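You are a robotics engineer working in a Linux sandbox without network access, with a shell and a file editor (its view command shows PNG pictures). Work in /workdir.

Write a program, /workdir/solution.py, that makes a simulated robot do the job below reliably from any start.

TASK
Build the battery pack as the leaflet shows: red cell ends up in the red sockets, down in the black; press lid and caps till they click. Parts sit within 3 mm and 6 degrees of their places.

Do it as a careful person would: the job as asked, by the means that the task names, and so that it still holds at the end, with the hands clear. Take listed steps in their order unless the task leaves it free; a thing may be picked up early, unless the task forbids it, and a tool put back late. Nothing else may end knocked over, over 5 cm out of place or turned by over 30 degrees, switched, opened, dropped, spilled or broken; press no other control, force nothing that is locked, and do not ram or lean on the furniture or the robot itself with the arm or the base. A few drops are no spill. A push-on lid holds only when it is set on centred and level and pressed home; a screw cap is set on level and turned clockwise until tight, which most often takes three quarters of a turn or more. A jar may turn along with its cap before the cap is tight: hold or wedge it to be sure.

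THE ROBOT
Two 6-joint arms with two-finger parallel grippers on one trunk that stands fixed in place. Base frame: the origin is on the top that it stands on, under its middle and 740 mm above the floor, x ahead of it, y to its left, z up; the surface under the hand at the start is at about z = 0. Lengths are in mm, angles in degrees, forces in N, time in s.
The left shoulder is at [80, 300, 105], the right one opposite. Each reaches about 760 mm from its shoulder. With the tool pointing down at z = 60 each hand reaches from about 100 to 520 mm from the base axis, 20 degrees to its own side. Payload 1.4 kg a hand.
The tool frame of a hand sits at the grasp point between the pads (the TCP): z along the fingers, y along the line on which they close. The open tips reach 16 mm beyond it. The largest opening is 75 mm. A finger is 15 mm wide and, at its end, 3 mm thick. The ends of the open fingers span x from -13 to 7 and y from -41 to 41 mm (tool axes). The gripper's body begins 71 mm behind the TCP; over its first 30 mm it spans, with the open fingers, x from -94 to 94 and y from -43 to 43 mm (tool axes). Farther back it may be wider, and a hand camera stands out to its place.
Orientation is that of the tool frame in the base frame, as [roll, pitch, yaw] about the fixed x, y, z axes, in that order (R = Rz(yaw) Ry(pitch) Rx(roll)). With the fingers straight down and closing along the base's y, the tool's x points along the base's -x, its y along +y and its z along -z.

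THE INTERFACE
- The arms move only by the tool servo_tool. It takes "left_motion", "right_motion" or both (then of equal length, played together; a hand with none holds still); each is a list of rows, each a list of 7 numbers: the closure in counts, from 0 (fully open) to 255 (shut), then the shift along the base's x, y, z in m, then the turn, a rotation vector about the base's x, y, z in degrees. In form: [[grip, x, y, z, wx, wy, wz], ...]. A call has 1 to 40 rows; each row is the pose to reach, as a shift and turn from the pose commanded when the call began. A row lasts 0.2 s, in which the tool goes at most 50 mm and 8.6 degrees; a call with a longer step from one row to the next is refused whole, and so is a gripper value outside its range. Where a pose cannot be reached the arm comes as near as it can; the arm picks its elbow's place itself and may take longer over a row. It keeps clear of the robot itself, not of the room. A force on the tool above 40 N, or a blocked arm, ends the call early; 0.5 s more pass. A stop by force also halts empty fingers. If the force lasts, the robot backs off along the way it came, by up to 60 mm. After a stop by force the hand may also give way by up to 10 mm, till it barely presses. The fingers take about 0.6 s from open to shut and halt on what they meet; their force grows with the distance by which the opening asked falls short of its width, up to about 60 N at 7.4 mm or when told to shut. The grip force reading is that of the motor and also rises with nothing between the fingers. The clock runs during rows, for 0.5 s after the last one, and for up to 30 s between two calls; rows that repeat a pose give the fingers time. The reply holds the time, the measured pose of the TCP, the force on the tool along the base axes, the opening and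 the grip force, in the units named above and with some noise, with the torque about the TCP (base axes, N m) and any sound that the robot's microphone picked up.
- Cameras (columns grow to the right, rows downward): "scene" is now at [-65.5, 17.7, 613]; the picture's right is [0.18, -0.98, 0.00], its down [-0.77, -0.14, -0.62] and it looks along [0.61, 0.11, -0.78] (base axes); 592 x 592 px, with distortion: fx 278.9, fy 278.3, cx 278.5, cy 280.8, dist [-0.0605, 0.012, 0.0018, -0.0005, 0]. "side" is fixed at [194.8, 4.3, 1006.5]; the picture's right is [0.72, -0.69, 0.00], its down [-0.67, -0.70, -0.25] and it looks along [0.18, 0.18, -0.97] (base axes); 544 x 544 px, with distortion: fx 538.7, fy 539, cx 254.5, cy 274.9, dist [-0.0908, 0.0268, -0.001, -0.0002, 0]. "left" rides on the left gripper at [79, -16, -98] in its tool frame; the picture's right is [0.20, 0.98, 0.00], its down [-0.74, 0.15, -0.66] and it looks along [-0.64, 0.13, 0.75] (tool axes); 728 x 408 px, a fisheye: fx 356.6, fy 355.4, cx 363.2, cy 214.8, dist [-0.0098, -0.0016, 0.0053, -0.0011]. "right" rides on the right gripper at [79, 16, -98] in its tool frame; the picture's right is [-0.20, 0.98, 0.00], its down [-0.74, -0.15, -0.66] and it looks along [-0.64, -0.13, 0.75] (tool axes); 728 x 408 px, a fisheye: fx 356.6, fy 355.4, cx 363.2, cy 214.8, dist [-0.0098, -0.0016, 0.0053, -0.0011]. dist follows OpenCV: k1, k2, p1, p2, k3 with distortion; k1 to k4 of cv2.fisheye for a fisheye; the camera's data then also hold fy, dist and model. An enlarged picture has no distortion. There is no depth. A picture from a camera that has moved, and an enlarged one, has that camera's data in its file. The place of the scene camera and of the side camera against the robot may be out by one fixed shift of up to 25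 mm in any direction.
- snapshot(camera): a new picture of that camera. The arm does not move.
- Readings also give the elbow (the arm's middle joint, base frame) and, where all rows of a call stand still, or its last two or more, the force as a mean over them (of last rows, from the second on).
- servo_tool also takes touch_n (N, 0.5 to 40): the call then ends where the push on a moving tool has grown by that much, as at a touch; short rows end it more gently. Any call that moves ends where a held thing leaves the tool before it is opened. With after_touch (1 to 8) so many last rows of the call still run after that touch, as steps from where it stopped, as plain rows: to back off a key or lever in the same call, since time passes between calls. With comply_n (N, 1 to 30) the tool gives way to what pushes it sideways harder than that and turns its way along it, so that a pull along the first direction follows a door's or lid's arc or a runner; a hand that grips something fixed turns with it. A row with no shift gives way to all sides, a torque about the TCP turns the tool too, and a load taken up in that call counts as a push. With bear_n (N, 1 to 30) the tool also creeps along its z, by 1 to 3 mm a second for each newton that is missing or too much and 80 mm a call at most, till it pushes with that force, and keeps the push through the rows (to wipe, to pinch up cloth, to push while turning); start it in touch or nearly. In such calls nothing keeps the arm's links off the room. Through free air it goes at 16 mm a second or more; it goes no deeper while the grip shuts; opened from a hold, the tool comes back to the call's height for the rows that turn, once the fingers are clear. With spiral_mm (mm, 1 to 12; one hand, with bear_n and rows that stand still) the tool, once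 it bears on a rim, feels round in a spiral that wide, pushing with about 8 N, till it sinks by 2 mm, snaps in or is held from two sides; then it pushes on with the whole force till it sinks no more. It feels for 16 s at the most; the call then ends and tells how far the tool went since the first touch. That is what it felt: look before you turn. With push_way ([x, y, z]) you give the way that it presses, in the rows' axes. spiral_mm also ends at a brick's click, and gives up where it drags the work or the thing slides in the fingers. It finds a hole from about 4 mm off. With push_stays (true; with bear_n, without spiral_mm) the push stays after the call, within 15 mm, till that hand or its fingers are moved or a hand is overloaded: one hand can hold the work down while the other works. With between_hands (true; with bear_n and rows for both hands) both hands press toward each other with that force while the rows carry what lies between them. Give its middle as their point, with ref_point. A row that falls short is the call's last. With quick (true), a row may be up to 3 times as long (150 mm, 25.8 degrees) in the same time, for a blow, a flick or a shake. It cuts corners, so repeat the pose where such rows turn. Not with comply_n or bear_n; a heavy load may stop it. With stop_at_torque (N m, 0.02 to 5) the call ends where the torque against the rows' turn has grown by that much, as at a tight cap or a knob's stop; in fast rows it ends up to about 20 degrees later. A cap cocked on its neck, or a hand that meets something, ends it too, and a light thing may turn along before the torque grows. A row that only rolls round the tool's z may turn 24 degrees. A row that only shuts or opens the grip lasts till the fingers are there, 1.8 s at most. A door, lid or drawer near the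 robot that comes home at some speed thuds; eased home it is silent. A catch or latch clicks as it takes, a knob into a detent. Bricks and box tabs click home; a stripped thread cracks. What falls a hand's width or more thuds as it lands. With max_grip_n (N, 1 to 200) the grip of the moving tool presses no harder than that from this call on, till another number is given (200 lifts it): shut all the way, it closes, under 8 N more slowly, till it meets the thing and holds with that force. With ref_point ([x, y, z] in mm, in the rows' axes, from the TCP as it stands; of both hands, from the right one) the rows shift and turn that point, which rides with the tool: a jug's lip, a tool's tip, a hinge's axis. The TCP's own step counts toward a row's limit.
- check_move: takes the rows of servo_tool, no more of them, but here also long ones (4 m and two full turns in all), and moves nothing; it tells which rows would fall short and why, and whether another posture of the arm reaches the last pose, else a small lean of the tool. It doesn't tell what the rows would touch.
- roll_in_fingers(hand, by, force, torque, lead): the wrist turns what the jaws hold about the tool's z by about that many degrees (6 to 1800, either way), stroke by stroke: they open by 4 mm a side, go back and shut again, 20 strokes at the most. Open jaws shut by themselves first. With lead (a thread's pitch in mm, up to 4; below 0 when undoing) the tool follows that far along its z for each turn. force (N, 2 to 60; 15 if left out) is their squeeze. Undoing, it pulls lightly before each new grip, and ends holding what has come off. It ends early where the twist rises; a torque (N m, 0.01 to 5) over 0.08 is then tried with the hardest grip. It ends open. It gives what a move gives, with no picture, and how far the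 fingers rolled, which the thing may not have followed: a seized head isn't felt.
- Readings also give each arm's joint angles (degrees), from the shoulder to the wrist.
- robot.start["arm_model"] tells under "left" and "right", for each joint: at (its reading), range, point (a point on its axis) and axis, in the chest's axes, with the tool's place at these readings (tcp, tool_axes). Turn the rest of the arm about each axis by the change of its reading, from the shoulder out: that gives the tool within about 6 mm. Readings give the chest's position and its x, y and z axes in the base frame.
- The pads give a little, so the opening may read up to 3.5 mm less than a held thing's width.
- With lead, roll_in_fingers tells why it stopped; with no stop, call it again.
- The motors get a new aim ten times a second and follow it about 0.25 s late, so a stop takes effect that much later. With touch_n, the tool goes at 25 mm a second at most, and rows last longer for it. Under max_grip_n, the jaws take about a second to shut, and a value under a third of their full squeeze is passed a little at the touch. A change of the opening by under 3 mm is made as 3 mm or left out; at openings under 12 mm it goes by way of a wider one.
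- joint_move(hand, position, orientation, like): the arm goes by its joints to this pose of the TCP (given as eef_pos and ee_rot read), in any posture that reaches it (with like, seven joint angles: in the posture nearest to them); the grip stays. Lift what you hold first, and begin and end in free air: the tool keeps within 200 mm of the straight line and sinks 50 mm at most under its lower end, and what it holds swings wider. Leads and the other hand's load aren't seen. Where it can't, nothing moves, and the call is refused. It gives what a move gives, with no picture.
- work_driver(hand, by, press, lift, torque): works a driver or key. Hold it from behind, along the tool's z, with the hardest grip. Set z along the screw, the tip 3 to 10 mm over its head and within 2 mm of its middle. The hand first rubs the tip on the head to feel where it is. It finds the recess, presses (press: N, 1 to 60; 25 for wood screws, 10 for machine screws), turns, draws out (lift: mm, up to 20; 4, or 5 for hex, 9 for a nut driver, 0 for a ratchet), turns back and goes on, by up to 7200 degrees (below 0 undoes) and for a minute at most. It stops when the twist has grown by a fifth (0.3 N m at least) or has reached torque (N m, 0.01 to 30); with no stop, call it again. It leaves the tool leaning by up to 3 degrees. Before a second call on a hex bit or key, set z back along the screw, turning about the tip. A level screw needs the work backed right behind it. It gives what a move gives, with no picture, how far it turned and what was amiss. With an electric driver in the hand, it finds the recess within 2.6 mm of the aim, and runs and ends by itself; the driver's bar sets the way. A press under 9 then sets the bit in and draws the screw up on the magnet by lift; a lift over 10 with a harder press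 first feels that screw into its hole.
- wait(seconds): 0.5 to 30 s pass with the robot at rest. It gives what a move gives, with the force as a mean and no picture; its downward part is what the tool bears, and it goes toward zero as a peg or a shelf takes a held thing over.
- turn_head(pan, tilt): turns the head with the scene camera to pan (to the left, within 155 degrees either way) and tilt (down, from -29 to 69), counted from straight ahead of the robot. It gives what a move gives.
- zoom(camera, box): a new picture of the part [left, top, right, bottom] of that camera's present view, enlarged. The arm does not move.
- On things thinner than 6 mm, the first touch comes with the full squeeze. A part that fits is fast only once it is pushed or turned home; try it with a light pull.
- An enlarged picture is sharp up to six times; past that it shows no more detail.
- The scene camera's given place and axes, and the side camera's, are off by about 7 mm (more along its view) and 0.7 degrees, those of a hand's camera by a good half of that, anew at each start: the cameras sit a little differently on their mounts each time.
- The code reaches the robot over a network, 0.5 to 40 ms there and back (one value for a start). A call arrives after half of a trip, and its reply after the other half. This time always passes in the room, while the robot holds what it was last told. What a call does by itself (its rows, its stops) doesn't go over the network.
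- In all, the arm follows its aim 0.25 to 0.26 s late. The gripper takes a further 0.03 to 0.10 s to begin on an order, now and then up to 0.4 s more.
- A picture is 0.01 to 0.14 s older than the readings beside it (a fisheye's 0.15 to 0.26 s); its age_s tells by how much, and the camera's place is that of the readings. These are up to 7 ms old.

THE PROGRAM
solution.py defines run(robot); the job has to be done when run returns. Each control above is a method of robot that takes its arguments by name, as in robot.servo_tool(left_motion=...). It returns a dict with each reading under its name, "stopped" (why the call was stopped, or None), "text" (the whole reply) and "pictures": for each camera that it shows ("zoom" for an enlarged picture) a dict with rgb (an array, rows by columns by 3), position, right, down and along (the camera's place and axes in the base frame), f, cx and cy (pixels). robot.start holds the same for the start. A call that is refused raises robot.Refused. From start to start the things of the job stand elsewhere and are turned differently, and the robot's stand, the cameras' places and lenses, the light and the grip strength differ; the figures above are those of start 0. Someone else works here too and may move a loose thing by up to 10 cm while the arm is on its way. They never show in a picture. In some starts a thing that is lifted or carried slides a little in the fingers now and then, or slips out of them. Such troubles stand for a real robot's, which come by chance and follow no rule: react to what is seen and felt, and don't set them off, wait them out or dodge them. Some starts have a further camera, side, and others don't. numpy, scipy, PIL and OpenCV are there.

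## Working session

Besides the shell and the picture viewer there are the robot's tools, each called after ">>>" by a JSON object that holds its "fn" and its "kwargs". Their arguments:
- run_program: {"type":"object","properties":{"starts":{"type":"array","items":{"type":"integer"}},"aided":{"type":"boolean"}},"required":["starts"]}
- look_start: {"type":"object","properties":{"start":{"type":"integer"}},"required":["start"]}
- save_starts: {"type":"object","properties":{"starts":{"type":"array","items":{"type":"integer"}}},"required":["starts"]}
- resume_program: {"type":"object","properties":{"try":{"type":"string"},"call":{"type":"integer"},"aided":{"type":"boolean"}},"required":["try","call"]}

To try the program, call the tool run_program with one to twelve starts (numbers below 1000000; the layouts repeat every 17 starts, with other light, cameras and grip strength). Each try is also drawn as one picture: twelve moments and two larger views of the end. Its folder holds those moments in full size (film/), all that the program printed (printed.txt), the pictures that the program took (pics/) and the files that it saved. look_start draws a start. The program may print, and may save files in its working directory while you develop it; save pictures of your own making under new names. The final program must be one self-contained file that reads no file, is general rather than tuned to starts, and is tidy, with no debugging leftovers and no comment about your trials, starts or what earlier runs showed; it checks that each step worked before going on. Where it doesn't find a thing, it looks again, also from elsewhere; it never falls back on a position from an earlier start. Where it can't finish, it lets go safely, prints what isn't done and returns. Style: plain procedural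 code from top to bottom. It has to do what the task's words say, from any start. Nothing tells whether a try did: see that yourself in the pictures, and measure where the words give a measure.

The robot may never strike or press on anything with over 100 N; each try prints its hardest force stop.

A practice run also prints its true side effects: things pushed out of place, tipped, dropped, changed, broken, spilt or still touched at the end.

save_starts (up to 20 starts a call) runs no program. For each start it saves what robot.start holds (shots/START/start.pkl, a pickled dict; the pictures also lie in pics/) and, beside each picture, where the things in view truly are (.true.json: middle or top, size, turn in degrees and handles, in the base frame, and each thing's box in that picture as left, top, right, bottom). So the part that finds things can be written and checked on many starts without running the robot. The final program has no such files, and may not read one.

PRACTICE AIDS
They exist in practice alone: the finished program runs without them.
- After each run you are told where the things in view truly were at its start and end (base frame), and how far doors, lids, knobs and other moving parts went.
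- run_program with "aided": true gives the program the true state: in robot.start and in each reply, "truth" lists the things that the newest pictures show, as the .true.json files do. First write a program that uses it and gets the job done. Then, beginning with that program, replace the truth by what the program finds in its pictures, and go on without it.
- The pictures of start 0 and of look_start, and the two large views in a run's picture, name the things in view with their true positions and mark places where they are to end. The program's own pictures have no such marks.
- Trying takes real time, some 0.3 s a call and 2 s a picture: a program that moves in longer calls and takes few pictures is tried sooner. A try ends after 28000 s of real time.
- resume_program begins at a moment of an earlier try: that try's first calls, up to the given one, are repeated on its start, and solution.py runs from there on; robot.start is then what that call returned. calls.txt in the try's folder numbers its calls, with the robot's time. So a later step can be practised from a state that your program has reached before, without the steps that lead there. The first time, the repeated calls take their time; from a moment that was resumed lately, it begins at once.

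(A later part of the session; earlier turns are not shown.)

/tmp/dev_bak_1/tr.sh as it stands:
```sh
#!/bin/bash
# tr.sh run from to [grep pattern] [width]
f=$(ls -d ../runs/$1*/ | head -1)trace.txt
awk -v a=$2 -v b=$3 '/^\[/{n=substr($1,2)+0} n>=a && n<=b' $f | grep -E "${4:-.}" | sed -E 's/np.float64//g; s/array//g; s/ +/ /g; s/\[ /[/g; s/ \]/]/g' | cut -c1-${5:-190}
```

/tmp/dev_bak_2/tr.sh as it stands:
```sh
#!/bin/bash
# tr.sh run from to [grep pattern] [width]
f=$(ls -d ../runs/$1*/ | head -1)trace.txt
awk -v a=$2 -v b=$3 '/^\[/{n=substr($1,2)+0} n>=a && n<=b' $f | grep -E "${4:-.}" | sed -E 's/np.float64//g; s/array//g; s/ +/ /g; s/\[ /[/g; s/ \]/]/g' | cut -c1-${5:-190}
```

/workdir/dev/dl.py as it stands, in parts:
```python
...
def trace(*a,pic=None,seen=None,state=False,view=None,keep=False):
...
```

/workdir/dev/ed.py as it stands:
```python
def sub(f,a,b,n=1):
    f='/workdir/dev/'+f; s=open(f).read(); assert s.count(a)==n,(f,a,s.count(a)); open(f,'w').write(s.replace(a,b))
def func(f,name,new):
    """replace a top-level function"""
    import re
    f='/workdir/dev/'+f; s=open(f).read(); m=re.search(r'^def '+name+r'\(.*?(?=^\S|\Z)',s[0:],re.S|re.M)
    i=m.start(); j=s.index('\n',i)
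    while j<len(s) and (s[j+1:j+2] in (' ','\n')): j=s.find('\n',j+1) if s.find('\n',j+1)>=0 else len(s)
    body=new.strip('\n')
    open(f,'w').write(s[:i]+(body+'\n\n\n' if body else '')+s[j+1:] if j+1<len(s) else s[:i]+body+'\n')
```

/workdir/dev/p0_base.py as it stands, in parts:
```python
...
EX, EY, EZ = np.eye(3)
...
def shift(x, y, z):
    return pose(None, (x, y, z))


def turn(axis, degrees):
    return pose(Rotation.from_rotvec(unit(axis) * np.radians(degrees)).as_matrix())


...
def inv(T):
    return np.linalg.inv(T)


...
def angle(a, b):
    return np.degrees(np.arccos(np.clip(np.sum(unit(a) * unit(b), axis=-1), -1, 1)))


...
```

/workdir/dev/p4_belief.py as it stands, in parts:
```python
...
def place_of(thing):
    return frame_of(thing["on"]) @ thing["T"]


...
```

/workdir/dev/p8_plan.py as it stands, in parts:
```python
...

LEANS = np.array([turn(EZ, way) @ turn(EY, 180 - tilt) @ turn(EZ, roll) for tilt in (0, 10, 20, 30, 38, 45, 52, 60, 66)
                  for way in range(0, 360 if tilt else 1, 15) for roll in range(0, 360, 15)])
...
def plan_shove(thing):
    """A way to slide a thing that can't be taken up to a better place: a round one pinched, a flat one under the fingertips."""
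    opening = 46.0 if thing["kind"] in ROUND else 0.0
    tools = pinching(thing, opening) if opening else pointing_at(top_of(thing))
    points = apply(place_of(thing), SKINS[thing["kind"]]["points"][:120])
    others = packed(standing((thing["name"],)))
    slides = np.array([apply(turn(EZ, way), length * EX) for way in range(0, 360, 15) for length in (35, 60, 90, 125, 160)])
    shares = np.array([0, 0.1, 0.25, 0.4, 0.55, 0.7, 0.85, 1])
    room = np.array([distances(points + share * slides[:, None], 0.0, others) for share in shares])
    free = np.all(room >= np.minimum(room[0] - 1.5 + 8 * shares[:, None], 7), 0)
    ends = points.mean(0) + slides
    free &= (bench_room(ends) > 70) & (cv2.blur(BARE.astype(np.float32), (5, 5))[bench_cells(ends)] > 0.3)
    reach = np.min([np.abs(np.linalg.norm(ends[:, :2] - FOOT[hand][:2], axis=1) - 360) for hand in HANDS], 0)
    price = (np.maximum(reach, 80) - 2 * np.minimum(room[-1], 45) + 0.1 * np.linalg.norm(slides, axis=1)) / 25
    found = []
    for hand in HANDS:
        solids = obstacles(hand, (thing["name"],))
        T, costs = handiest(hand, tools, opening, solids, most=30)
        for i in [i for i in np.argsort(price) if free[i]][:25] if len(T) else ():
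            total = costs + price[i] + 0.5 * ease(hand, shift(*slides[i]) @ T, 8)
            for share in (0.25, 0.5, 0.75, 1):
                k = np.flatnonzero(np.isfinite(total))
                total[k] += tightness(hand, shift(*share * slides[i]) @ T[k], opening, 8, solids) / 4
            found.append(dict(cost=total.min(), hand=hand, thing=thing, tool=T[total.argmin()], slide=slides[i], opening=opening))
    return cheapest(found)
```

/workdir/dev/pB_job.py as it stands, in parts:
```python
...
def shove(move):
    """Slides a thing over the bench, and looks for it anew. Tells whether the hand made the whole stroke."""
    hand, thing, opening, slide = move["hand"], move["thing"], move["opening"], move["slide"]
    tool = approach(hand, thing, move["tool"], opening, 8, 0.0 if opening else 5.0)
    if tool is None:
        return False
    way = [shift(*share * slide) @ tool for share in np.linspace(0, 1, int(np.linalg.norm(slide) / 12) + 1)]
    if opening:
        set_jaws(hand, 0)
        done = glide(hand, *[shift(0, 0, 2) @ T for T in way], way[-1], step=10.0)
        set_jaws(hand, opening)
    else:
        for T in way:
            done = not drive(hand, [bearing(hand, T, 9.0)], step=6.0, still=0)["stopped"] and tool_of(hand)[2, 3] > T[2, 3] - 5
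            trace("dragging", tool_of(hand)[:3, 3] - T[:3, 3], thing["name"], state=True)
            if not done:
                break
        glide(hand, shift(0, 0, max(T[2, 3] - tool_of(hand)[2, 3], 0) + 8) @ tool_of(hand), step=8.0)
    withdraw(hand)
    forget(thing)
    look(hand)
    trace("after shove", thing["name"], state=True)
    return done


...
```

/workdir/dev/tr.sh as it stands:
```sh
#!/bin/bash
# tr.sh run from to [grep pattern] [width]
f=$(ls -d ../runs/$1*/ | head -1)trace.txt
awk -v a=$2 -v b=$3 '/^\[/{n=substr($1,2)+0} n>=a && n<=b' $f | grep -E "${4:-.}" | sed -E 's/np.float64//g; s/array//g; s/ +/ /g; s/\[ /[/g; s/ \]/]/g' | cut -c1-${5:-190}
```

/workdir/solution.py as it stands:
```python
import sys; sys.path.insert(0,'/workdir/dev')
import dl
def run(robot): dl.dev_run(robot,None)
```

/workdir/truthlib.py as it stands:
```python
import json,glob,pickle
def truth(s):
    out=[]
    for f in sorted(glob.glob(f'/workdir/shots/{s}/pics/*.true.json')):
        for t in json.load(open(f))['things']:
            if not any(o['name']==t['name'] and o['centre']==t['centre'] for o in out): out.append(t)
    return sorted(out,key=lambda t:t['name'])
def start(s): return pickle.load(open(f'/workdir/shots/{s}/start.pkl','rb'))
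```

```bash
cd /workdir/dev; ./tr.sh 026_start109 485 510 'drive|MOVE|board|TRUTH' 200 | head -60; echo; ./tr.sh 026_start110 478 497 'drive|MOVE|board|TRUTH' 200 | head -50
```

```text
[485] plan board rounds 425 moves 3 cost 23.2 [1.0, 1.0, 2.1, 3.4, 2.7, 3.0]
[485] MOVE left board None [273.88 255.48 6.56] -> None [173.55 3. 7.] tilt 6 5 grasp [-13.46 0. 47.13]
[486] drive left rows 5 off [0.1 0.27 0.19] [0.31 -1.67 -0.46] F [0.2 0.3 0.2] w 54.2 {'max_grip_n': 30.0} 
[489] drive left rows 53 off [0.16 0.07 0.32] [-1.78 -0.07 0.75] F [-2.1 0.5 -1.] w 54.2 
[490] sight board share 0.63 count 407 surprise 1 spread 1.2 [0.54 0.3 0.15 -0.04 0.11 -0.01]
[491] drive left rows 3 off [-0.08 -0.21 0.07] [-2.38 0.17 0.7] F [2.1 -0.6 1.3] w 54.2 
[492] sight board share 0.61 count 417 surprise 1 spread 0.9 [0.53 0.11 0.32 -0.11 0.27 -0.02]
[493] drive left rows 3 off [-0.21 -0.36 -0.07] [-1.22 -0.22 1.3] F [-0.1 0.7 1.1] w 54.2 
[494] sight board share 0.63 count 428 surprise 2 spread 0.8 [0.13 -0.22 0.44 -0.05 0.23 -0.05]
[494] before touching board
 TRUTH board err [-0.1 0.5 -0.2] true [283.0, 234.0, 7.0] tilt 90
[495] drive left rows 3 off [0.05 0.26 -0.09] [0.87 -0.44 0.01] F [-2.6 1. -0.9] w 54.2 
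[496] drive left rows 3 off [0.15 0.28 -0.12] [0.35 -0.57 -0.99] F [0.7 -0.3 0.8] w 54.2 
[497] drive left rows 3 off [0.13 0.07 -0.23] [0.01 -0.58 -1.19] F [2.3 -0.6 0.6] w 54.2 
[498] drive left rows 3 off [0.18 0.03 -0.16] [0.32 -0.2 -1.08] F [0.1 -0.1 -1.8] w 54.2 
[499] drive left rows 6 off [0.1 0.01 0.24] [0.67 -0.48 0.75] F [0.7 0.9 0.8] w 54.2 {'touch_n': 20.0} 
[500] drive left rows 8 off [0.23 -0.05 0.24] [0.67 -0.68 0.05] F [-2.5 0.2 -0.3] w 42.8 {'max_grip_n': 30.0} 
[501] drive left rows 4 off [-0. -0. 0.] [0.49 -0.38 -0.41] F [-0.5 1.1 -1.6] w 42.8 
[501] plan board rounds 1080 moves 3 cost 22.1 [0.0, 0.9, 2.1, 3.4, 2.7, 3.0]
[501] MOVE left board left [274.64 255.45 17.99] -> None [173.55 3. 7.] tilt 5 5 grasp [-13.67 0. 47.81]
[502] drive left rows 42 off [-1.08 -2.14 -24.22] [66.98 234.04 22.07] F [-0.7 -0.4 -1.6] w 17.8 stopped in row 7 (left hand): the held thing left the tool; the commanded pose is now the measured one 
[502] not ready high board
 TRUTH board err [-5. -5.5 46.5] true [274.0, 233.0, 7.0] tilt 90
[503] drive left rows 4 off [-0. -0. 0.] [0. -0.1 0.] F [-1.3 0.3 0.] w 0.0 
[504] drive left rows 6 off [-0. -0. 0.] [0. -0.1 0.] F [-0.5 0. -0.9] w 0.0 
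[504] forget board [259.09 248.08 51.59]
[507] drive left rows 51 off [-0.06 0.23 -0.05] [1.01 -0.97 -0.66] F [-1.7 -0.8 -3.2] w 0.0 
[509] guess board [227.33 -478.58 7.11] area [1069.78 655.27] edges [0.08 0.11] colour [0.57 0.55] shown [1. 1.]
[509] guess board [187.09 -492.51 7.06] area [1040.69] edges [0.11] colour [0.55] shown [1.]
[509] guess board [201.74 -493.98 6.86] area [963.5 950.75 672.39] edges [0.07 0.05 0.08] colour [0.49 0.51 0.53] shown [1. 1. 1.]
[509] guess board [245.98 -496.16 56.02] area [704.67] edges [0.09] colour [0.57] shown [1.]
[509] guess board [259.18 -513.3 56.11] area [698.07] edges [0.1] colour [0.56] shown [1.]
[510] guess board [272.73 256.84 6.7] area [1616.81] edges [0.88] colour [0.74] shown [1.]
[510] adopt board [272.66 256.83 6.97] 0.88 323 None
 TRUTH 
 TRUTH 
[510] plan board rounds 424 moves 3 cost 27.0 [1.8, 1.8, 2.5, 3.8, 3.4, 3.6]
[510] plan board rounds 1072 moves 3 cost 27.0 [1.8, 1.9, 2.7, 3.6, 3.4, 3.6]
[510] MOVE left board None [272.66 256.83 6.97] -> None [173.55 3. 7.] tilt 2 2 grasp [-13.49 0. 37.65]

[478] drive left rows 45 off [-0.03 0.12 -0.03] [-0.79 0.03 0.94] F [0.1 -0.9 -2.7] w 36.0 
[479] plan board rounds 87 moves 1 cost 4.3 [1.9, 2.3]
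[479] MOVE left board None [435.92 75.42 6.64] -> board at (108, 0) [291.63 153.57 7.04] tilt 39 50 grasp [11.16 0. 54.43]
[480] drive left rows 5 off [0.01 0.17 -0.05] [-0.79 -0.07 1.04] F [0.1 -0.7 -0.3] w 53.9 {'max_grip_n': 30.0} 
[483] drive left rows 56 off [0.25 0.03 -0.38] [-0.13 0.65 0.58] F [0. 1. 0.5] w 53.9 
[484] sight board share 0.59 count 306 surprise 2 spread 1.2 [0.14 0.03 -0.92 0.13 0.07 0.27]
[485] drive left rows 3 off [0.41 0.15 -0.28] [0.51 0.35 1.35] F [0.1 0.7 1.3] w 53.9 
[486] again board 0.52 1 ((0.52), ([-0.17, 0.17, -0.77, 0.2 , -0.02, 0.21]))
[486] sight board share 0.52 count 300 surprise 1 spread 1.1 [-0.12 0.14 -0.61 0.11 -0.01 0.23]
[487] drive left rows 3 off [0.03 -0.03 -0.11] [-0.18 0.01 1.12] F [-0.2 0.1 0.6] w 53.9 
[488] again board 0.47 2 ((0.47), ([-0.36, 0.29, -1.48, 0.25, -0.1 , 0.18]))
[488] sight board share 0.47 count 296 surprise 2 spread 0.9 [-0.27 0.22 -1.09 0.12 -0.05 0.22]
[488] before touching board
 TRUTH board err [0.1 0.3 -0.] true [410.0, 66.0, 7.0] tilt 90
[489] drive left rows 3 off [0.01 -0.12 -0.31] [0.47 -0.09 -0.] F [-0.1 -0.2 1.3] w 53.9 
[490] drive left rows 6 off [0.01 -0.11 -0.2] [1.08 0.04 -0.32] F [-0.3 -0.9 0.9] w 53.9 {'touch_n': 20.0} 
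[491] drive left rows 8 off [0.04 -0.2 -0.3] [0.58 -0.16 -0.82] F [0.6 -1.5 2.2] w 43.0 {'max_grip_n': 30.0} 
[492] drive left rows 4 off [0.05 0.13 -0.04] [-0.76 0.04 -2.23] F [-0.4 0.3 -1.4] w 43.0 
[492] plan board rounds 1080 moves 1 cost 2.1 [0.0, 2.1]
[492] MOVE left board left [435.35 75.29 16.01] -> board at (108, 0) [291.61 153.46 7.02] tilt 39 50 grasp [10.31 -0. 53.49]
[494] drive left rows 56 off [-20.94 -10.24 3.63] [-24.37 -9.77 56.82] F [-0.4 -0.1 1.7] w 23.4 stopped in row 21 (left hand): the held thing left the tool; the commanded pose is now the measured one 
[494] not ready high board
 TRUTH board err [-92.5 -1.3 131.2] true [348.0, 125.0, 14.0] tilt 86
[495] drive left rows 4 off [0. -0. -0.2] [-0.4 -0.3 0.] F [0.6 -0.6 1.7] w 0.0 
[496] drive left rows 6 off [0. -0. -0.2] [-0.4 -0.3 0.] F [-0.6 -1.1 0.6] w 0.0 
[496] forget board [260.27 112.57 119.47]
```

```bash
cd /workdir/dev; grep -l 'left the tool' ../runs/*/trace.txt | while read f; do echo "$f"; grep -B6 'left the tool' $f | grep -E 'MOVE|left the tool' | sed -E 's/ +/ /g' | cut -c1-150; done; sed -n 92,114p p2_shapes.py; echo; for r in ../runs/02[456]_start*; do b=$(basename $r); ./tr.sh $b 0 2000 'MOVE (left|right) board (None|stand) ' 200 | sed -E "s/.*MOVE (left|right) board (None|stand) .*-> ([a-zA-Z]+).*tilt/$b \1 \2 \3 tilt/" ; done | cut -c1-90
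```

```text
../runs/024_start58/trace.txt
[147] MOVE left cell 5 left [499.5 464. 43.21] -> None [225. -30. 9.05] tilt 50 40 grasp [11.94 -0. 32.8 ]
[150] drive left rows 75 off [-7.67 7.11 0.47] [-25.5 -4.84 54.66] F [-0.9 2.4 -0.6] w 0.0 stopped in row 17 (left hand): the held thing left the tool
../runs/025_start75/trace.txt
[482] MOVE right board right [173.96 19.25 17.53] -> stand [331.21 -5.88 5.39] tilt 30 60 grasp [-12.52 0. 42.97]
[483] drive right rows 52 off [ 1.51 92.61 -57.4 ] [-105.24 3.66 -5.7 ] F [ 0.5 1.2 -0.1] w 22.1 stopped in row 7 (right hand): the held thing left th
../runs/025_start76/trace.txt
[477] drive left rows 4 off [0.13 0.16 0.02] [ 0.21 0.17 -0.57] F [-0.8 0.6 -0.2] w 31.0 stopped in row 4 (left hand): the held thing left the tool; t
../runs/026_start109/trace.txt
[501] MOVE left board left [274.64 255.45 17.99] -> None [173.55 3. 7. ] tilt 5 5 grasp [-13.67 0. 47.81]
[502] drive left rows 42 off [ -1.08 -2.14 -24.22] [ 66.98 234.04 22.07] F [-0.7 -0.4 -1.6] w 17.8 stopped in row 7 (left hand): the held thing left t
../runs/026_start110/trace.txt
[492] MOVE left board left [435.35 75.29 16.01] -> board at (108, 0) [291.61 153.46 7.02] tilt 39 50 grasp [10.31 -0. 53.49]
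[494] drive left rows 56 off [-20.94 -10.24 3.63] [-24.37 -9.77 56.82] F [-0.4 -0.1 1.7] w 23.4 stopped in row 21 (left hand): the held thing left the

def cell_shape():
    """Origin in the middle, z toward the red end."""
    return shape([lathe("teal", [(8.2, -32.5), (9, -31.7), (9, 22.5)]), lathe("red", [(9, 22.5), (9, 31.7), (8.2, 32.5)]),
                  mark("silver", circle(0, 0, 3.2), 32.52), mark("silver", circle(0, 0, 7), -32.52)])


def bridge_shape():
    screws = [prism("any", circle(0, y, 2.7, 8), 12, 13.5, mark=True) for y in (-22, 22)]
    return shape([prism("yellow", oblong(0, 0, 26, 62, 3), 0, 12), prism("yellow", oblong(0, 0, 14, 30, 2), 12, 22)] + screws)


def board_shape():
    """Origin in the middle of the contact edge, z toward the heat sink, x across its thickness."""
    face = pose(np.c_[EY, EZ, EX])
    s = [prism("green", oblong(0, 28, 44, 56, 2), -1.2, 1.2, face)]
    s += [prism("silver", oblong(5.05 * y, 44.5, 1.8, 20.4), -7, 7, face) for y in range(-3, 4)]
    for side in (-1, 1):
        s += [mark("gold", oblong(0, 6.5, 35.2, 9), side * 1.23, face)]
        s += [prism("black", oblong(y, 26.8, 8, 7.4), side * 1.2, side * 2, face, True) for y in (-11, 0, 11)]
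    return shape(s)



[457] MOVE right board None [265.22 -385.2 6.42] slide [24.75 -24.75 0.] tilt 10
[481] MOVE right board None [282.44 -397.48 6.96] slide [17.5 -30.31 0.] tilt 10
[494] MOVE right board None [295.74 -413.27 7.] slide [-17.5 -30.31 0.] tilt 10
[508] MOVE right board None [282.23 -437.65 7.01] slide [24.75 -24.75 0.] tilt 10
[527] MOVE right board None [299.91 -463.24 6.99] slide [-9.06 33.81 0.] tilt 10
[545] MOVE right board None [297.72 -432.43 7.06] slide [-24.75 -24.75 0.] tilt 10
[567] MOVE right board None [278.87 -453.08 6.97] slide [17.5 30.31 0.] tilt 10
[582] MOVE right board None [299.91 -428.24 7.] slide [-24.75 -24.75 0.] tilt 10
[602] MOVE right board None [279.13 -449.46 6.96] slide [17.5 30.31 0.] tilt 10
024_start52 right None None tilt 1 0 grasp [-13.5 0. 48.]
[653] MOVE right board None [203.45 -101.83 7.19] slide [17.5 30.31 0.] tilt 10
024_start52 right None stand tilt 35 55 grasp [-11.69 0. 43.74]
[699] MOVE right board None [240.9 -19.67 7.36] slide [-9.06 -33.81 0.] tilt 10
024_start54 left None None tilt 10 10 grasp [-13.35 0. 36.26]
024_start54 right None board tilt 35 55 grasp [-11.69 0. 53.74]
024_start55 left None None tilt 0 5 grasp [-13.46 0. 37.13]
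024_start55 right None stand tilt 30 60 grasp [-12.16 0. 43.]
024_start55 left stand board tilt 17 15 grasp [-6.09 0. 47.66]
024_start56 right None None tilt 5 5 grasp [13.46 0. 48.87]
024_start56 right None stand tilt 34 55 grasp [-11.69 0. 53.74]
024_start56 left stand board tilt 14 15 grasp [-6.09 0. 47.66]
025_start69 right None None tilt 0 0 grasp [-13.5 0. 48.]
025_start69 right None stand tilt 40 50 grasp [11.16 0. 44.43]
025_start69 right stand board tilt 50 50 grasp [0. 15.66 58.43]
025_start70 left None None tilt 15 15 grasp [-13.16 0. 35.41]
025_start70 right None stand tilt 30 60 grasp [-12.16 0. 43.]
025_start70 left stand board tilt 6 5 grasp [2.63 0. 57.96]
025_start71 left None None tilt 10 10 grasp [-13.35 0. 36.26]
025_start71 right None board tilt 35 55 grasp [-11.69 0. 53.74]
025_start72 left None None tilt 0 5 grasp [-13.46 0. 37.13]
025_start72 right None stand tilt 25 65 grasp [-12.56 0. 52.23]
025_start72 left stand board tilt 15 20 grasp [-1.92 0. 47.4]
025_start74 right None stand tilt 25 65 grasp [-12.56 0. 52.23]
025_start74 left None stand tilt 35 55 grasp [-11.69 0. 53.74]
025_start74 left stand board tilt 30 30 grasp [-8.5 0. 56.66]
025_start75 left None None tilt 6 5 grasp [-13.46 0. 47.13]
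025_start75 right None stand tilt 30 60 grasp [-12.16 0. 43.]
025_start75 right None stand tilt 25 65 grasp [-12.56 0. 52.23]
025_start75 left stand board tilt 21 20 grasp [-6.92 0. 47.4]
025_start75 right stand board tilt 33 35 grasp [-4.24 0. 46.19]
025_start76 left None board tilt 39 50 grasp [11.16 0. 54.43]
025_start77 right None None tilt 0 0 grasp [-13.5 0. 38.]
025_start77 right None stand tilt 30 60 grasp [-12.16 0. 43.]
025_start77 right stand board tilt 26 25 grasp [-7.73 0. 47.06]
025_start78 right None None tilt 5 5 grasp [-13.46 0. 37.13]
025_start78 left None board tilt 30 60 grasp [-12.16 0. 53.]
025_start82 right None None tilt 5 5 grasp [11.46 0. 38.87]
025_start82 left None board tilt 49 40 grasp [9.93 0. 55.66]
025_start83 left None None tilt 0 0 grasp [-13.5 0. 48.]
025_start83 left None board tilt 40 50 grasp [11.16 0. 44.43]
025_start84 left None None tilt 10 10 grasp [-13.35 0. 36.26]
025_start84 right None board tilt 35 55 grasp [-11.69 0. 53.74]
026_start102 left None board tilt 35 55 grasp [-11.69 0. 43.74]
026_start104 left None None tilt 15 15 grasp [-13.16 0. 35.41]
026_start104 right None stand tilt 30 60 grasp [-12.16 0. 43.]
026_start104 left stand board tilt 3 5 grasp [2.63 0. 57.96]
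026_start106 left None None tilt 0 5 grasp [-13.46 0. 37.13]
026_start106 right None stand tilt 35 55 grasp [-11.69 0. 43.74]
026_start106 left stand board tilt 17 15 grasp [-6.09 0. 47.66]
026_start107 right None None tilt 5 5 grasp [13.46 0. 48.87]
026_start107 right None stand tilt 34 55 grasp [-11.69 0. 53.74]
026_start107 left stand board tilt 11 15 grasp [-6.09 0. 47.66]
026_start108 right None stand tilt 26 65 grasp [-12.56 0. 52.23]
026_start108 left stand board tilt 30 30 grasp [-8.5 0. 56.66]
026_start109 left None None tilt 6 5 grasp [-13.46 0. 47.13]
026_start109 left None None tilt 2 2 grasp [-13.49 0. 37.65]
026_start109 right None stand tilt 30 60 grasp [-12.16 0. 43.]
026_start109 left stand board tilt 20 20 grasp [-6.92 0. 47.4]
026_start110 left None board tilt 39 50 grasp [11.16 0. 54.43]
[552] MOVE left board None [328.95 105.04 11.23] slide [30. -51.96 0.] tilt 10
026_start110 left None None tilt 1 0 grasp [13.5 0. 38.]
026_start110 left None board tilt 44 45 grasp [10.57 0. 45.07]
026_start112 right None None tilt 5 5 grasp [-13.46 0. 37.13]
026_start112 left None board tilt 35 55 grasp [-11.69 0. 43.74]
026_start113 right None None tilt 48 48 grasp [-10.19 0. 30.57]
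026_start113 right None stand tilt 30 60 grasp [-12.16 0. 53.]
026_start113 right stand board tilt 27 30 grasp [-8.5 0. 56.66]
026_start114 left None None tilt 48 48 grasp [-10.19 0. 30.57]
026_start114 left None stand tilt 25 65 grasp [-12.56 0. 52.23]
026_start114 left stand board tilt 28 30 grasp [-8.5 0. 56.66]
026_start114 left stand board tilt 28 32 grasp [-8.8 0. 56.48]
026_start115 right None None tilt 5 5 grasp [-13.46 0. 37.13]
026_start115 right None stand tilt 30 60 grasp [-12.16 0. 43.]
026_start115 right stand board tilt 27 30 grasp [-8.5 0. 56.66]
026_start117 left None None tilt 0 0 grasp [-13.5 0. 48.]
026_start117 left None board tilt 40 50 grasp [11.16 0. 44.43]
```

```bash
cd /workdir/dev; cat > t32.py <<'E'
import glob,re,sys,numpy as np
for d in sorted(glob.glob('/workdir/runs/02[456]_start*')):
    s=int(d.split('start')[1]); held=None; out=[]
    for l in open(d+'/trace.txt'):
        m=re.match(r'\[(\d+)\] MOVE (left|right) (.+?) (left|right) \[',l)
        if m: held=m.group(3); continue
        if 'MOVE' in l or 'after release' in l: held=None
        m=re.match(r'\[(\d+)\]\s+sight (.+?) share ([\d.]+) count (\d+) surprise (\d+) spread [\d.]+ \[(.*)\]',l)
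        if m and m.group(2)==held:
            t=np.array(m.group(6).split(),float)
            if np.linalg.norm(t[:3])>2.0 or np.linalg.norm(t[3:])>5: out.append('%s@%s %.1fmm %.0f°'%(held,m.group(1),np.linalg.norm(t[:3]),np.linalg.norm(t[3:])))
    print(d[-12:],s%17,'; '.join(out)[:230])
E
python t32.py
```

```text
/024_start52 1 cell 4@49 2.1mm 1°; cell 4@70 2.8mm 1°; cell@135 2.0mm 0°; cell 2@160 2.7mm 1°; cell 8@199 4.0mm 0°; cell 8@209 2.3mm 0°; cell 6@235 3.8mm 0°; cell 7@271 8.8mm 0°; cell 5@293 4.6mm 10°; cell 5@299 5.9mm 0°; bridge 2@333 3.5mm 0°; 
/024_start53 2 cell 2@54 3.4mm 1°; cell 2@59 2.9mm 1°; cell 2@64 2.6mm 0°; cell 2@65 5.0mm 0°; cell 2@74 2.7mm 1°; cell 8@99 3.3mm 1°; cell@138 5.6mm 0°; cell 5@169 2.5mm 0°; cell 5@188 2.4mm 0°; cell 5@206 2.3mm 2°; cell 5@215 4.8mm 2°; cell 6@
/024_start54 3 cell 2@46 2.2mm 1°; cell 2@54 4.4mm 0°; cell 2@64 3.7mm 2°; cell 4@78 2.3mm 2°; cell 8@116 2.4mm 0°; cell 6@194 6.4mm 0°; cell 7@227 5.3mm 0°; cell 3@262 5.0mm 0°; cell 5@296 4.6mm 0°; bridge 2@331 3.5mm 0°; bridge@364 3.5mm 1°; b
/024_start55 4 cell 2@66 4.1mm 0°; cell 6@175 9.6mm 0°; bridge@346 3.5mm 1°; bridge 2@385 2.4mm 0°; bridge 3@421 3.8mm 1°; bridge 4@455 4.7mm 0°; board@519 3.7mm 1°; board@532 2.2mm 3°; board@557 5.9mm 0°; red_cap@642 2.9mm 0°; red_cap@661 2.9mm
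/024_start56 5 cell 5@46 8.3mm 1°; cell 5@57 3.3mm 0°; cell 5@66 2.8mm 0°; cell 7@89 2.4mm 0°; cell 7@100 2.1mm 2°; cell 6@157 5.3mm 0°; cell 6@167 3.8mm 0°; cell@206 5.2mm 0°; board@523 2.2mm 0°; board@577 2.2mm 2°; lid@597 2.0mm 0°; red_cap@67
/024_start58 7 cell 3@62 2.8mm 1°; cell 2@77 3.1mm 4°; cell 2@88 2.7mm 0°; cell 2@96 3.0mm 0°; cell 5@207 2.2mm 1°; cell 6@237 2.6mm 0°; cell 6@247 2.2mm 1°; cell 4@271 6.5mm 0°; cell 7@321 4.5mm 1°
/025_start69 1 cell 4@47 2.8mm 1°; cell 4@52 2.1mm 0°; cell 4@66 2.8mm 0°; cell 2@99 2.3mm 1°; cell 8@197 3.2mm 0°; cell 8@203 2.0mm 0°; cell 5@229 3.6mm 0°; cell 7@251 2.4mm 1°; cell 7@262 5.8mm 0°; cell 6@297 6.1mm 0°; bridge 2@333 4.2mm 0°; b
/025_start70 2 cell 8@53 2.6mm 1°; cell 8@61 5.1mm 0°; cell 7@98 4.6mm 1°; cell 2@136 6.5mm 0°; cell 2@147 2.1mm 2°; cell 4@245 3.8mm 0°; cell 6@342 2.1mm 1°; cell 6@347 2.3mm 1°; cell 6@352 2.3mm 1°; bridge 2@428 3.9mm 1°; board@599 2.6mm 1°; b
/025_start71 3 cell 4@49 3.2mm 2°; cell 4@54 2.7mm 0°; cell 4@60 4.6mm 0°; cell 4@67 3.4mm 3°; cell 5@83 2.5mm 2°; cell 5@94 3.0mm 0°; cell 8@127 3.0mm 0°; cell 6@205 4.2mm 0°; cell 7@242 5.1mm 1°; cell 2@277 6.1mm 0°; cell 3@313 6.5mm 0°; bridg
/025_start72 4 cell 3@64 3.0mm 0°; cell 8@112 3.9mm 0°; cell@148 2.8mm 1°; cell 2@287 3.3mm 0°; cell 5@351 2.4mm 0°; cell 6@473 10.8mm 2°; cell 6@530 3.1mm 0°; cell 6@560 2.7mm 0°; bridge@596 2.1mm 0°; bridge 3@666 2.7mm 1°; bridge 4@704 4.0mm 1
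/025_start74 6 cell@47 2.1mm 2°; cell@66 3.4mm 2°; cell 5@193 2.4mm 0°; cell 6@262 3.8mm 0°; bridge 4@343 2.7mm 1°; bridge 2@397 3.4mm 4°; bridge 2@400 3.1mm 1°; bridge 2@406 3.9mm 2°; board@511 8.6mm 22°; board@516 4.7mm 8°; board@562 2.5mm 1°;
/025_start75 7 cell 2@62 2.3mm 0°; cell 3@79 2.1mm 2°; cell 8@111 2.3mm 1°; cell 5@157 2.3mm 0°; cell@193 7.7mm 0°; cell 4@227 2.7mm 0°; cell 4@237 2.3mm 1°; cell 7@299 2.9mm 1°; bridge@427 2.8mm 0°; board@511 3.7mm 1°; board@516 2.8mm 0°; board
/025_start76 8 cell 2@66 4.8mm 4°; cell 3@89 3.3mm 0°; cell 4@309 6.8mm 0°
/025_start77 9 cell@65 2.7mm 0°; cell 3@100 3.4mm 0°; cell 5@233 7.1mm 0°; cell 8@268 6.1mm 0°; cell 6@300 3.1mm 1°; bridge@335 2.9mm 0°; bridge 2@372 2.6mm 1°; red_cap@616 2.5mm 1°; black_cap@739 2.4mm 2°
/025_start78 10 cell 8@77 5.4mm 0°; cell 8@87 2.3mm 0°; cell 2@115 5.7mm 0°; cell 7@138 15.0mm 2°; cell 7@149 5.9mm 1°; cell@177 2.3mm 2°; cell@187 3.9mm 0°; cell 3@224 9.0mm 1°; cell 6@326 9.0mm 0°; bridge 3@365 3.0mm 0°; bridge 2@401 3.5mm 0°; 
/025_start82 14 cell 2@58 4.3mm 1°; cell 7@205 4.9mm 0°; cell 6@235 5.4mm 1°; cell 4@266 2.1mm 0°; cell 8@302 4.4mm 1°; bridge@335 2.8mm 1°; bridge 2@371 2.7mm 0°; bridge 4@410 2.6mm 0°; bridge 3@446 2.2mm 0°; board@510 2.2mm 1°; red_cap@595 3.7m
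/025_start83 15 cell 5@57 3.2mm 0°; cell 5@67 2.9mm 0°; cell 3@82 2.9mm 2°; cell 3@90 5.4mm 0°; cell 8@132 2.2mm 0°; cell 6@230 4.6mm 0°; cell@264 2.6mm 0°; red_cap@576 5.9mm 1°; red_cap@582 4.3mm 1°; black_cap@640 2.6mm 0°; black_cap@737 3.8mm 1
/025_start84 16 cell@57 2.1mm 0°; cell@67 3.3mm 1°; cell 3@103 2.9mm 2°; cell 6@206 4.1mm 0°; cell 4@245 4.0mm 0°; cell 7@276 5.6mm 0°; cell 5@314 4.5mm 0°; red_cap@599 8.0mm 0°; red_cap@605 5.9mm 0°; red_cap@612 2.2mm 1°; black_cap@661 2.7mm 2°;
026_start102 0 cell 7@58 3.9mm 1°; cell 7@68 2.7mm 0°; cell 4@93 4.1mm 0°; cell 4@103 2.2mm 0°; cell 8@127 2.5mm 0°; cell 8@135 2.2mm 1°; cell 3@274 2.5mm 0°; cell 6@312 4.1mm 2°; bridge 2@484 2.3mm 0°; red_cap@628 2.2mm 1°; red_cap@659 2.5mm 3°
026_start104 2 cell@58 2.2mm 0°; cell 8@117 2.1mm 0°; cell 8@126 4.3mm 0°; cell 5@170 3.6mm 3°; cell 5@187 2.6mm 0°; cell 5@206 2.0mm 4°; cell 5@207 2.4mm 0°; cell 4@245 2.1mm 0°; cell 3@279 2.2mm 0°; cell 7@317 3.6mm 1°; cell 7@327 2.0mm 6°; ce
026_start106 4 cell 2@73 3.7mm 1°; cell@104 3.3mm 0°; cell 3@139 2.6mm 0°; cell 5@178 7.3mm 0°; cell 6@312 5.9mm 0°; bridge@344 3.5mm 1°; bridge 2@378 3.6mm 0°; bridge 4@445 4.2mm 1°; board@502 2.9mm 1°; board@508 6.0mm 1°; board@512 4.9mm 0°; b
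026_start107 5 cell 2@61 2.1mm 1°; cell@78 2.1mm 2°; cell@89 3.5mm 0°; cell@95 2.7mm 1°; cell 5@196 3.0mm 1°; cell 6@233 2.1mm 0°; bridge 4@344 2.3mm 0°; bridge 2@446 2.1mm 0°; board@493 2.1mm 1°; board@528 2.4mm 4°; board@551 2.4mm 3°; black_ca
026_start108 6 cell@73 2.0mm 1°; cell@84 2.3mm 0°; cell@90 3.5mm 1°; cell 4@116 2.3mm 0°; cell 5@155 3.8mm 1°; cell 3@181 2.6mm 2°; bridge@375 2.8mm 0°; bridge@381 2.0mm 1°; bridge 3@429 2.4mm 0°; bridge 3@440 3.4mm 0°; bridge 3@440 3.3mm 0°; br
026_start109 7 cell 2@46 2.8mm 1°; cell 3@84 2.1mm 1°; cell 8@119 2.1mm 1°; cell 8@130 4.1mm 1°; cell@170 2.4mm 0°; cell 6@202 2.1mm 0°; cell 6@213 6.6mm 0°; cell 7@249 4.7mm 0°; cell 7@260 2.1mm 0°; cell 4@286 4.2mm 0°; cell 5@333 2.7mm 0°; boa
026_start110 8 cell 3@60 4.2mm 0°; cell 3@70 4.3mm 2°; cell 6@247 4.8mm 1°; cell 4@322 6.7mm 0°; board@552 3.0mm 1°; black_cap@796 2.4mm 2°; black_cap@815 3.6mm 4°
026_start112 10 cell 3@62 6.0mm 0°; cell 3@72 3.6mm 0°; cell 5@97 4.8mm 0°; cell 5@107 2.6mm 1°; cell@132 6.6mm 0°; cell@138 2.6mm 1°; cell 2@166 2.6mm 0°; cell 8@194 2.3mm 1°; cell 8@203 5.6mm 1°; cell 4@238 6.9mm 1°; bridge 3@348 3.4mm 0°; brid
026_start113 11 cell@61 3.4mm 0°; cell 4@93 5.2mm 0°; cell 3@129 3.0mm 1°; cell 3@136 2.4mm 3°; cell 2@168 2.1mm 3°; cell 5@200 4.5mm 1°; cell 6@233 4.9mm 1°; cell 8@264 4.5mm 0°; cell 7@295 6.7mm 1°; bridge 3@334 4.9mm 0°; bridge 2@366 2.3mm 0°;
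026_start114 12 cell@57 4.1mm 2°; cell 2@125 2.6mm 0°; cell 7@228 3.2mm 0°; cell 6@311 2.0mm 1°; bridge 3@505 2.5mm 1°; bridge 3@505 2.6mm 1°; board@565 3.6mm 1°; board@618 2.0mm 0°; black_cap@916 2.8mm 2°; black_cap@927 3.1mm 0°; black_cap@949 7
026_start115 13 cell 3@83 2.8mm 0°; cell 6@172 2.2mm 2°; cell 6@182 5.8mm 0°; cell 4@217 6.2mm 0°; cell 7@250 6.3mm 0°; cell 8@281 5.9mm 1°; bridge 3@314 3.2mm 1°; bridge@347 3.2mm 0°; board@500 2.8mm 4°; red_cap@636 2.8mm 1°; red_cap@641 2.0mm 1
026_start117 15 cell 4@45 2.2mm 1°; cell 4@53 3.0mm 0°; cell 4@62 3.6mm 0°; cell 8@80 3.9mm 2°; cell 8@98 2.3mm 1°; cell 5@128 3.0mm 0°; cell 3@157 2.7mm 1°; cell 3@165 2.4mm 2°; cell 7@300 2.6mm 0°; red_cap@620 2.1mm 1°; red_cap@625 2.0mm 1°; re
```

```bash
cd /workdir/dev; sed -n 124,150p dl.py; cat > t33.py <<'E'
from dl import *
import re
for d in sorted(glob.glob('/workdir/runs/02[56]_start*'),key=lambda d:int(d.split('start')[1])%17):
    s=int(d.split('start')[1]); out=[]
    _,L,V,S=pickle.load(open(d+'/log.pkl','rb'))
    lines=open(d+'/trace.txt').read().split('\n'); cur=None
    for l in lines:
        m=re.match(r'\[(\d+)\] MOVE (left|right) (.+?) (left|right) \[',l)
        if m and int(m.group(1)) in S:
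            st=pickle.loads(S[int(m.group(1))]); t=[t for t in st['THINGS'] if t['name']==m.group(3)]
            if t: cur=(m.group(2),m.group(3),t[0]['T'],t[0]['kind'])
        m=re.match(r'\[(\d+)\] before lowering',l)
        if m and cur:
            n=max(k for k in V if k<=int(m.group(1))); v=V[n]
            T=[T for nm,k,T in v['things'] if nm==cur[1]]
            if T:
                G=inv(v['links'][cur[0]][3])@T[0]; dd=G[:3,3]-cur[2][:3,3]; a=angle(G[:3,2],cur[2][:3,2])
                if np.linalg.norm(dd)>2.0 or a>4: out.append('%s@%d %s %.0f°'%(cur[1],n,np.round(dd).astype(int),a))
            cur=None
    print(s,s%17,'; '.join(out)[:260])
E
OMP_NUM_THREADS=1 python t33.py
```

```text
def truth_errors():
    tr=next((r['truth'] for _,_,r in LOG[::-1] if 'truth' in r),None)
    return tr
VIEWS={}
STATES={}
KEPT=('NOW','THINGS','ASIDE','ERROR','ARMS','BELIEF','BARE','WHITES','MEMORY','GHOSTS')
def trace(*a,pic=None,seen=None,state=False,view=None,keep=False):
    if keep:
        NOW.pop('pictures',None); [MEMORY.pop(h,None) for h in HANDS]
        STATES[len(LOG)]=pickle.dumps({**{k:globals()[k] for k in KEPT if k in globals()},'head':ROBOT['head']}); return
    if pic is not None: pic['n']=len(LOG)
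    if view is not None:
        VIEWS[view['n']]=dict(meta={k:v for k,v in view.items() if k not in('rgb','fine','colours')},C=eye_of(view),things=[(t['name'],t['kind'],place_of(t)) for t in THINGS],
            links={h:true_links(h) for h in HANDS},jaws={h:NOW[h+'_grip_width'] for h in HANDS})
        return
    if TRACE[0] is None: return
    print('[%d]'%len(LOG),*a,file=TRACE[0],flush=True)
    if state and truth_errors():
        out=[]; d0=0
        for t in truth_errors():
            if t['name'] not in KIND: continue
            k=KIND[t['name']]; c=[x for x in THINGS if x['kind']==k]
            if not c: out.append(k+' none'); continue
            P=[apply(place_of(x),SHAPES[k]['middle']) for x in c]; i=np.argmin(np.linalg.norm(np.array(P)-t['centre'],axis=1))
            d=P[i]-t['centre']
            if k=='holder': d0=d*[1,1,0]
            if c[i]['name'] in [x for x in a if isinstance(x,str)] or np.linalg.norm(d-d0)>7: out.append(f"{c[i]['name']} err {(d-d0).round(1)} true {t['centre']} tilt {t['tilt']}")
102 0 
69 1 cell 4@57 [ 1  0 -2] 1°; black_cap@747 [ 0  0 -1] 4°
70 2 cell 8@61 [-1  0 -2] 1°; cell 6@352 [-2  0  2] 1°; black_cap@805 [ 2  1 -2] 4°
104 2 cell 8@126 [-1  0 -1] 0°; cell 5@198 [-2  0  1] 0°
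71 3 cell 4@60 [ 1  0 -2] 3°
72 4 cell 6@483 [-5  0  9] 1°
106 4 board@512 [0 0 4] 2°
107 5 
74 6 cell@56 [-2  0  0] 2°; bridge 2@406 [-7 -1  4] 1°; board@520 [  5  -1 -19] 22°
108 6 
109 7 cell 2@57 [ 1  0 -2] 1°
75 7 board@555 [-5  1  2] 1°; board@689 [ 6 -5 -7] 1°
76 8 
110 8 
77 9 red_cap@626 [-2  0 -1] 1°
78 10 cell 7@149 [ 6 -1 14] 2°
112 10 cell 8@203 [ 0  0 -2] 0°; black_cap@719 [ 2  0 -1] 0°
113 11 
114 12 board@577 [4 0 0] 1°
115 13 
82 14 board@520 [-2  0  1] 0°; red_cap@602 [0 0 4] 2°
83 15 black_cap@793 [ 2  0 -1] 7°; black_cap@838 [-5 -1 -2] 2°; black_cap@873 [0 1 3] 4°; black_cap@1017 [ 2 -1  0] 6°
117 15 cell 8@90 [ 2  0 -3] 2°; black_cap@747 [-2  0  0] 3°
84 16 
```

```bash
cd /workdir/dev; python - <<'E'
from ed import *
sub('p8_plan.py','''    price = (np.maximum(reach, 80) - 2 * np.minimum(room[-1], 45) + 0.1 * np.linalg.norm(slides, axis=1)) / 25
''','''    price = (np.maximum(reach, 80) - 2 * np.minimum(room[-1], 45) + 0.1 * np.linalg.norm(slides, axis=1)) / 25
    for spot in SHOVED_FROM:
        price += 6 * (np.linalg.norm(ends[:, :2] - spot, axis=1) < 30)
''')
sub('p8_plan.py','''LEANS = np.array([turn(EZ, way)''','''SHOVED_FROM = []
LEANS = np.array([turn(EZ, way)''')
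sub('pB_job.py','''    way = [shift(*share * slide) @ tool for share''','''    SHOVED_FROM.append(place_of(thing)[:2, 3])
    way = [shift(*share * slide) @ tool for share''')
sub('dl.py',"'MEMORY','GHOSTS')","'MEMORY','GHOSTS','SHOVED_FROM')")
E
cat build.py; python build.py; wc ../solution.py; awk 'length>130' ../solution.py | wc -l; cd /workdir; time OMP_NUM_THREADS=1 python -c "import solution"
```

```text
# builds /workdir/solution.py from the parts
import glob,re,ast,sys
HEAD='''"""Builds the battery pack: cells, bridges, board, lid and caps, in the leaflet's order.

The parts are found by fitting their shapes to the pictures. A Kalman filter keeps their poses together with the errors
of the arms and cameras. Each move is planned from what is then believed, lined up by eye, finished by touch and checked.
"""
'''
src=HEAD+'\n'+'\n\n\n'.join(open(f).read().strip('\n') for f in sorted(glob.glob('/workdir/dev/p[0-9A-Z]_*.py')))+'\n'
src=''.join(l for l in src.splitlines(True) if not re.match(r'\s*trace\(',l))
src=re.sub(r'\n{4,}','\n\n\n',src)
assert 'trace' not in src.replace('np.trace','')
tree=ast.parse(src)
loads={n.id for n in ast.walk(tree) if isinstance(n,ast.Name) and isinstance(n.ctx,ast.Load)}
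for n in tree.body:
    names=[n.name] if isinstance(n,ast.FunctionDef) else [x.id for t in getattr(n,'targets',[]) for x in ast.walk(t) if isinstance(x,ast.Name)]
    for x in names:
        if x not in loads and x!='run': print('unused',x)
    if isinstance(n,ast.FunctionDef):
        st={x.id for x in ast.walk(n) if isinstance(x,ast.Name) and isinstance(x.ctx,ast.Store)}|{a.arg for a in n.args.args}
        ld={x.id for x in ast.walk(n) if isinstance(x,ast.Name) and isinstance(x.ctx,ast.Load)}
        if st-ld-{'_'}: print('unused in',n.name,st-ld-{'_'})
out=sys.argv[1] if len(sys.argv)>1 else '/workdir/solution.py'
open(out,'w').write(src); L=src.split('\n'); print(len(L),'lines; over 130:',sum(len(l)>130 for l in L))
2491 lines; over 130: 17
  2490  15980 119000 ../solution.py
17
real	0m3.514s
user	0m3.402s
sys	0m0.108s
```

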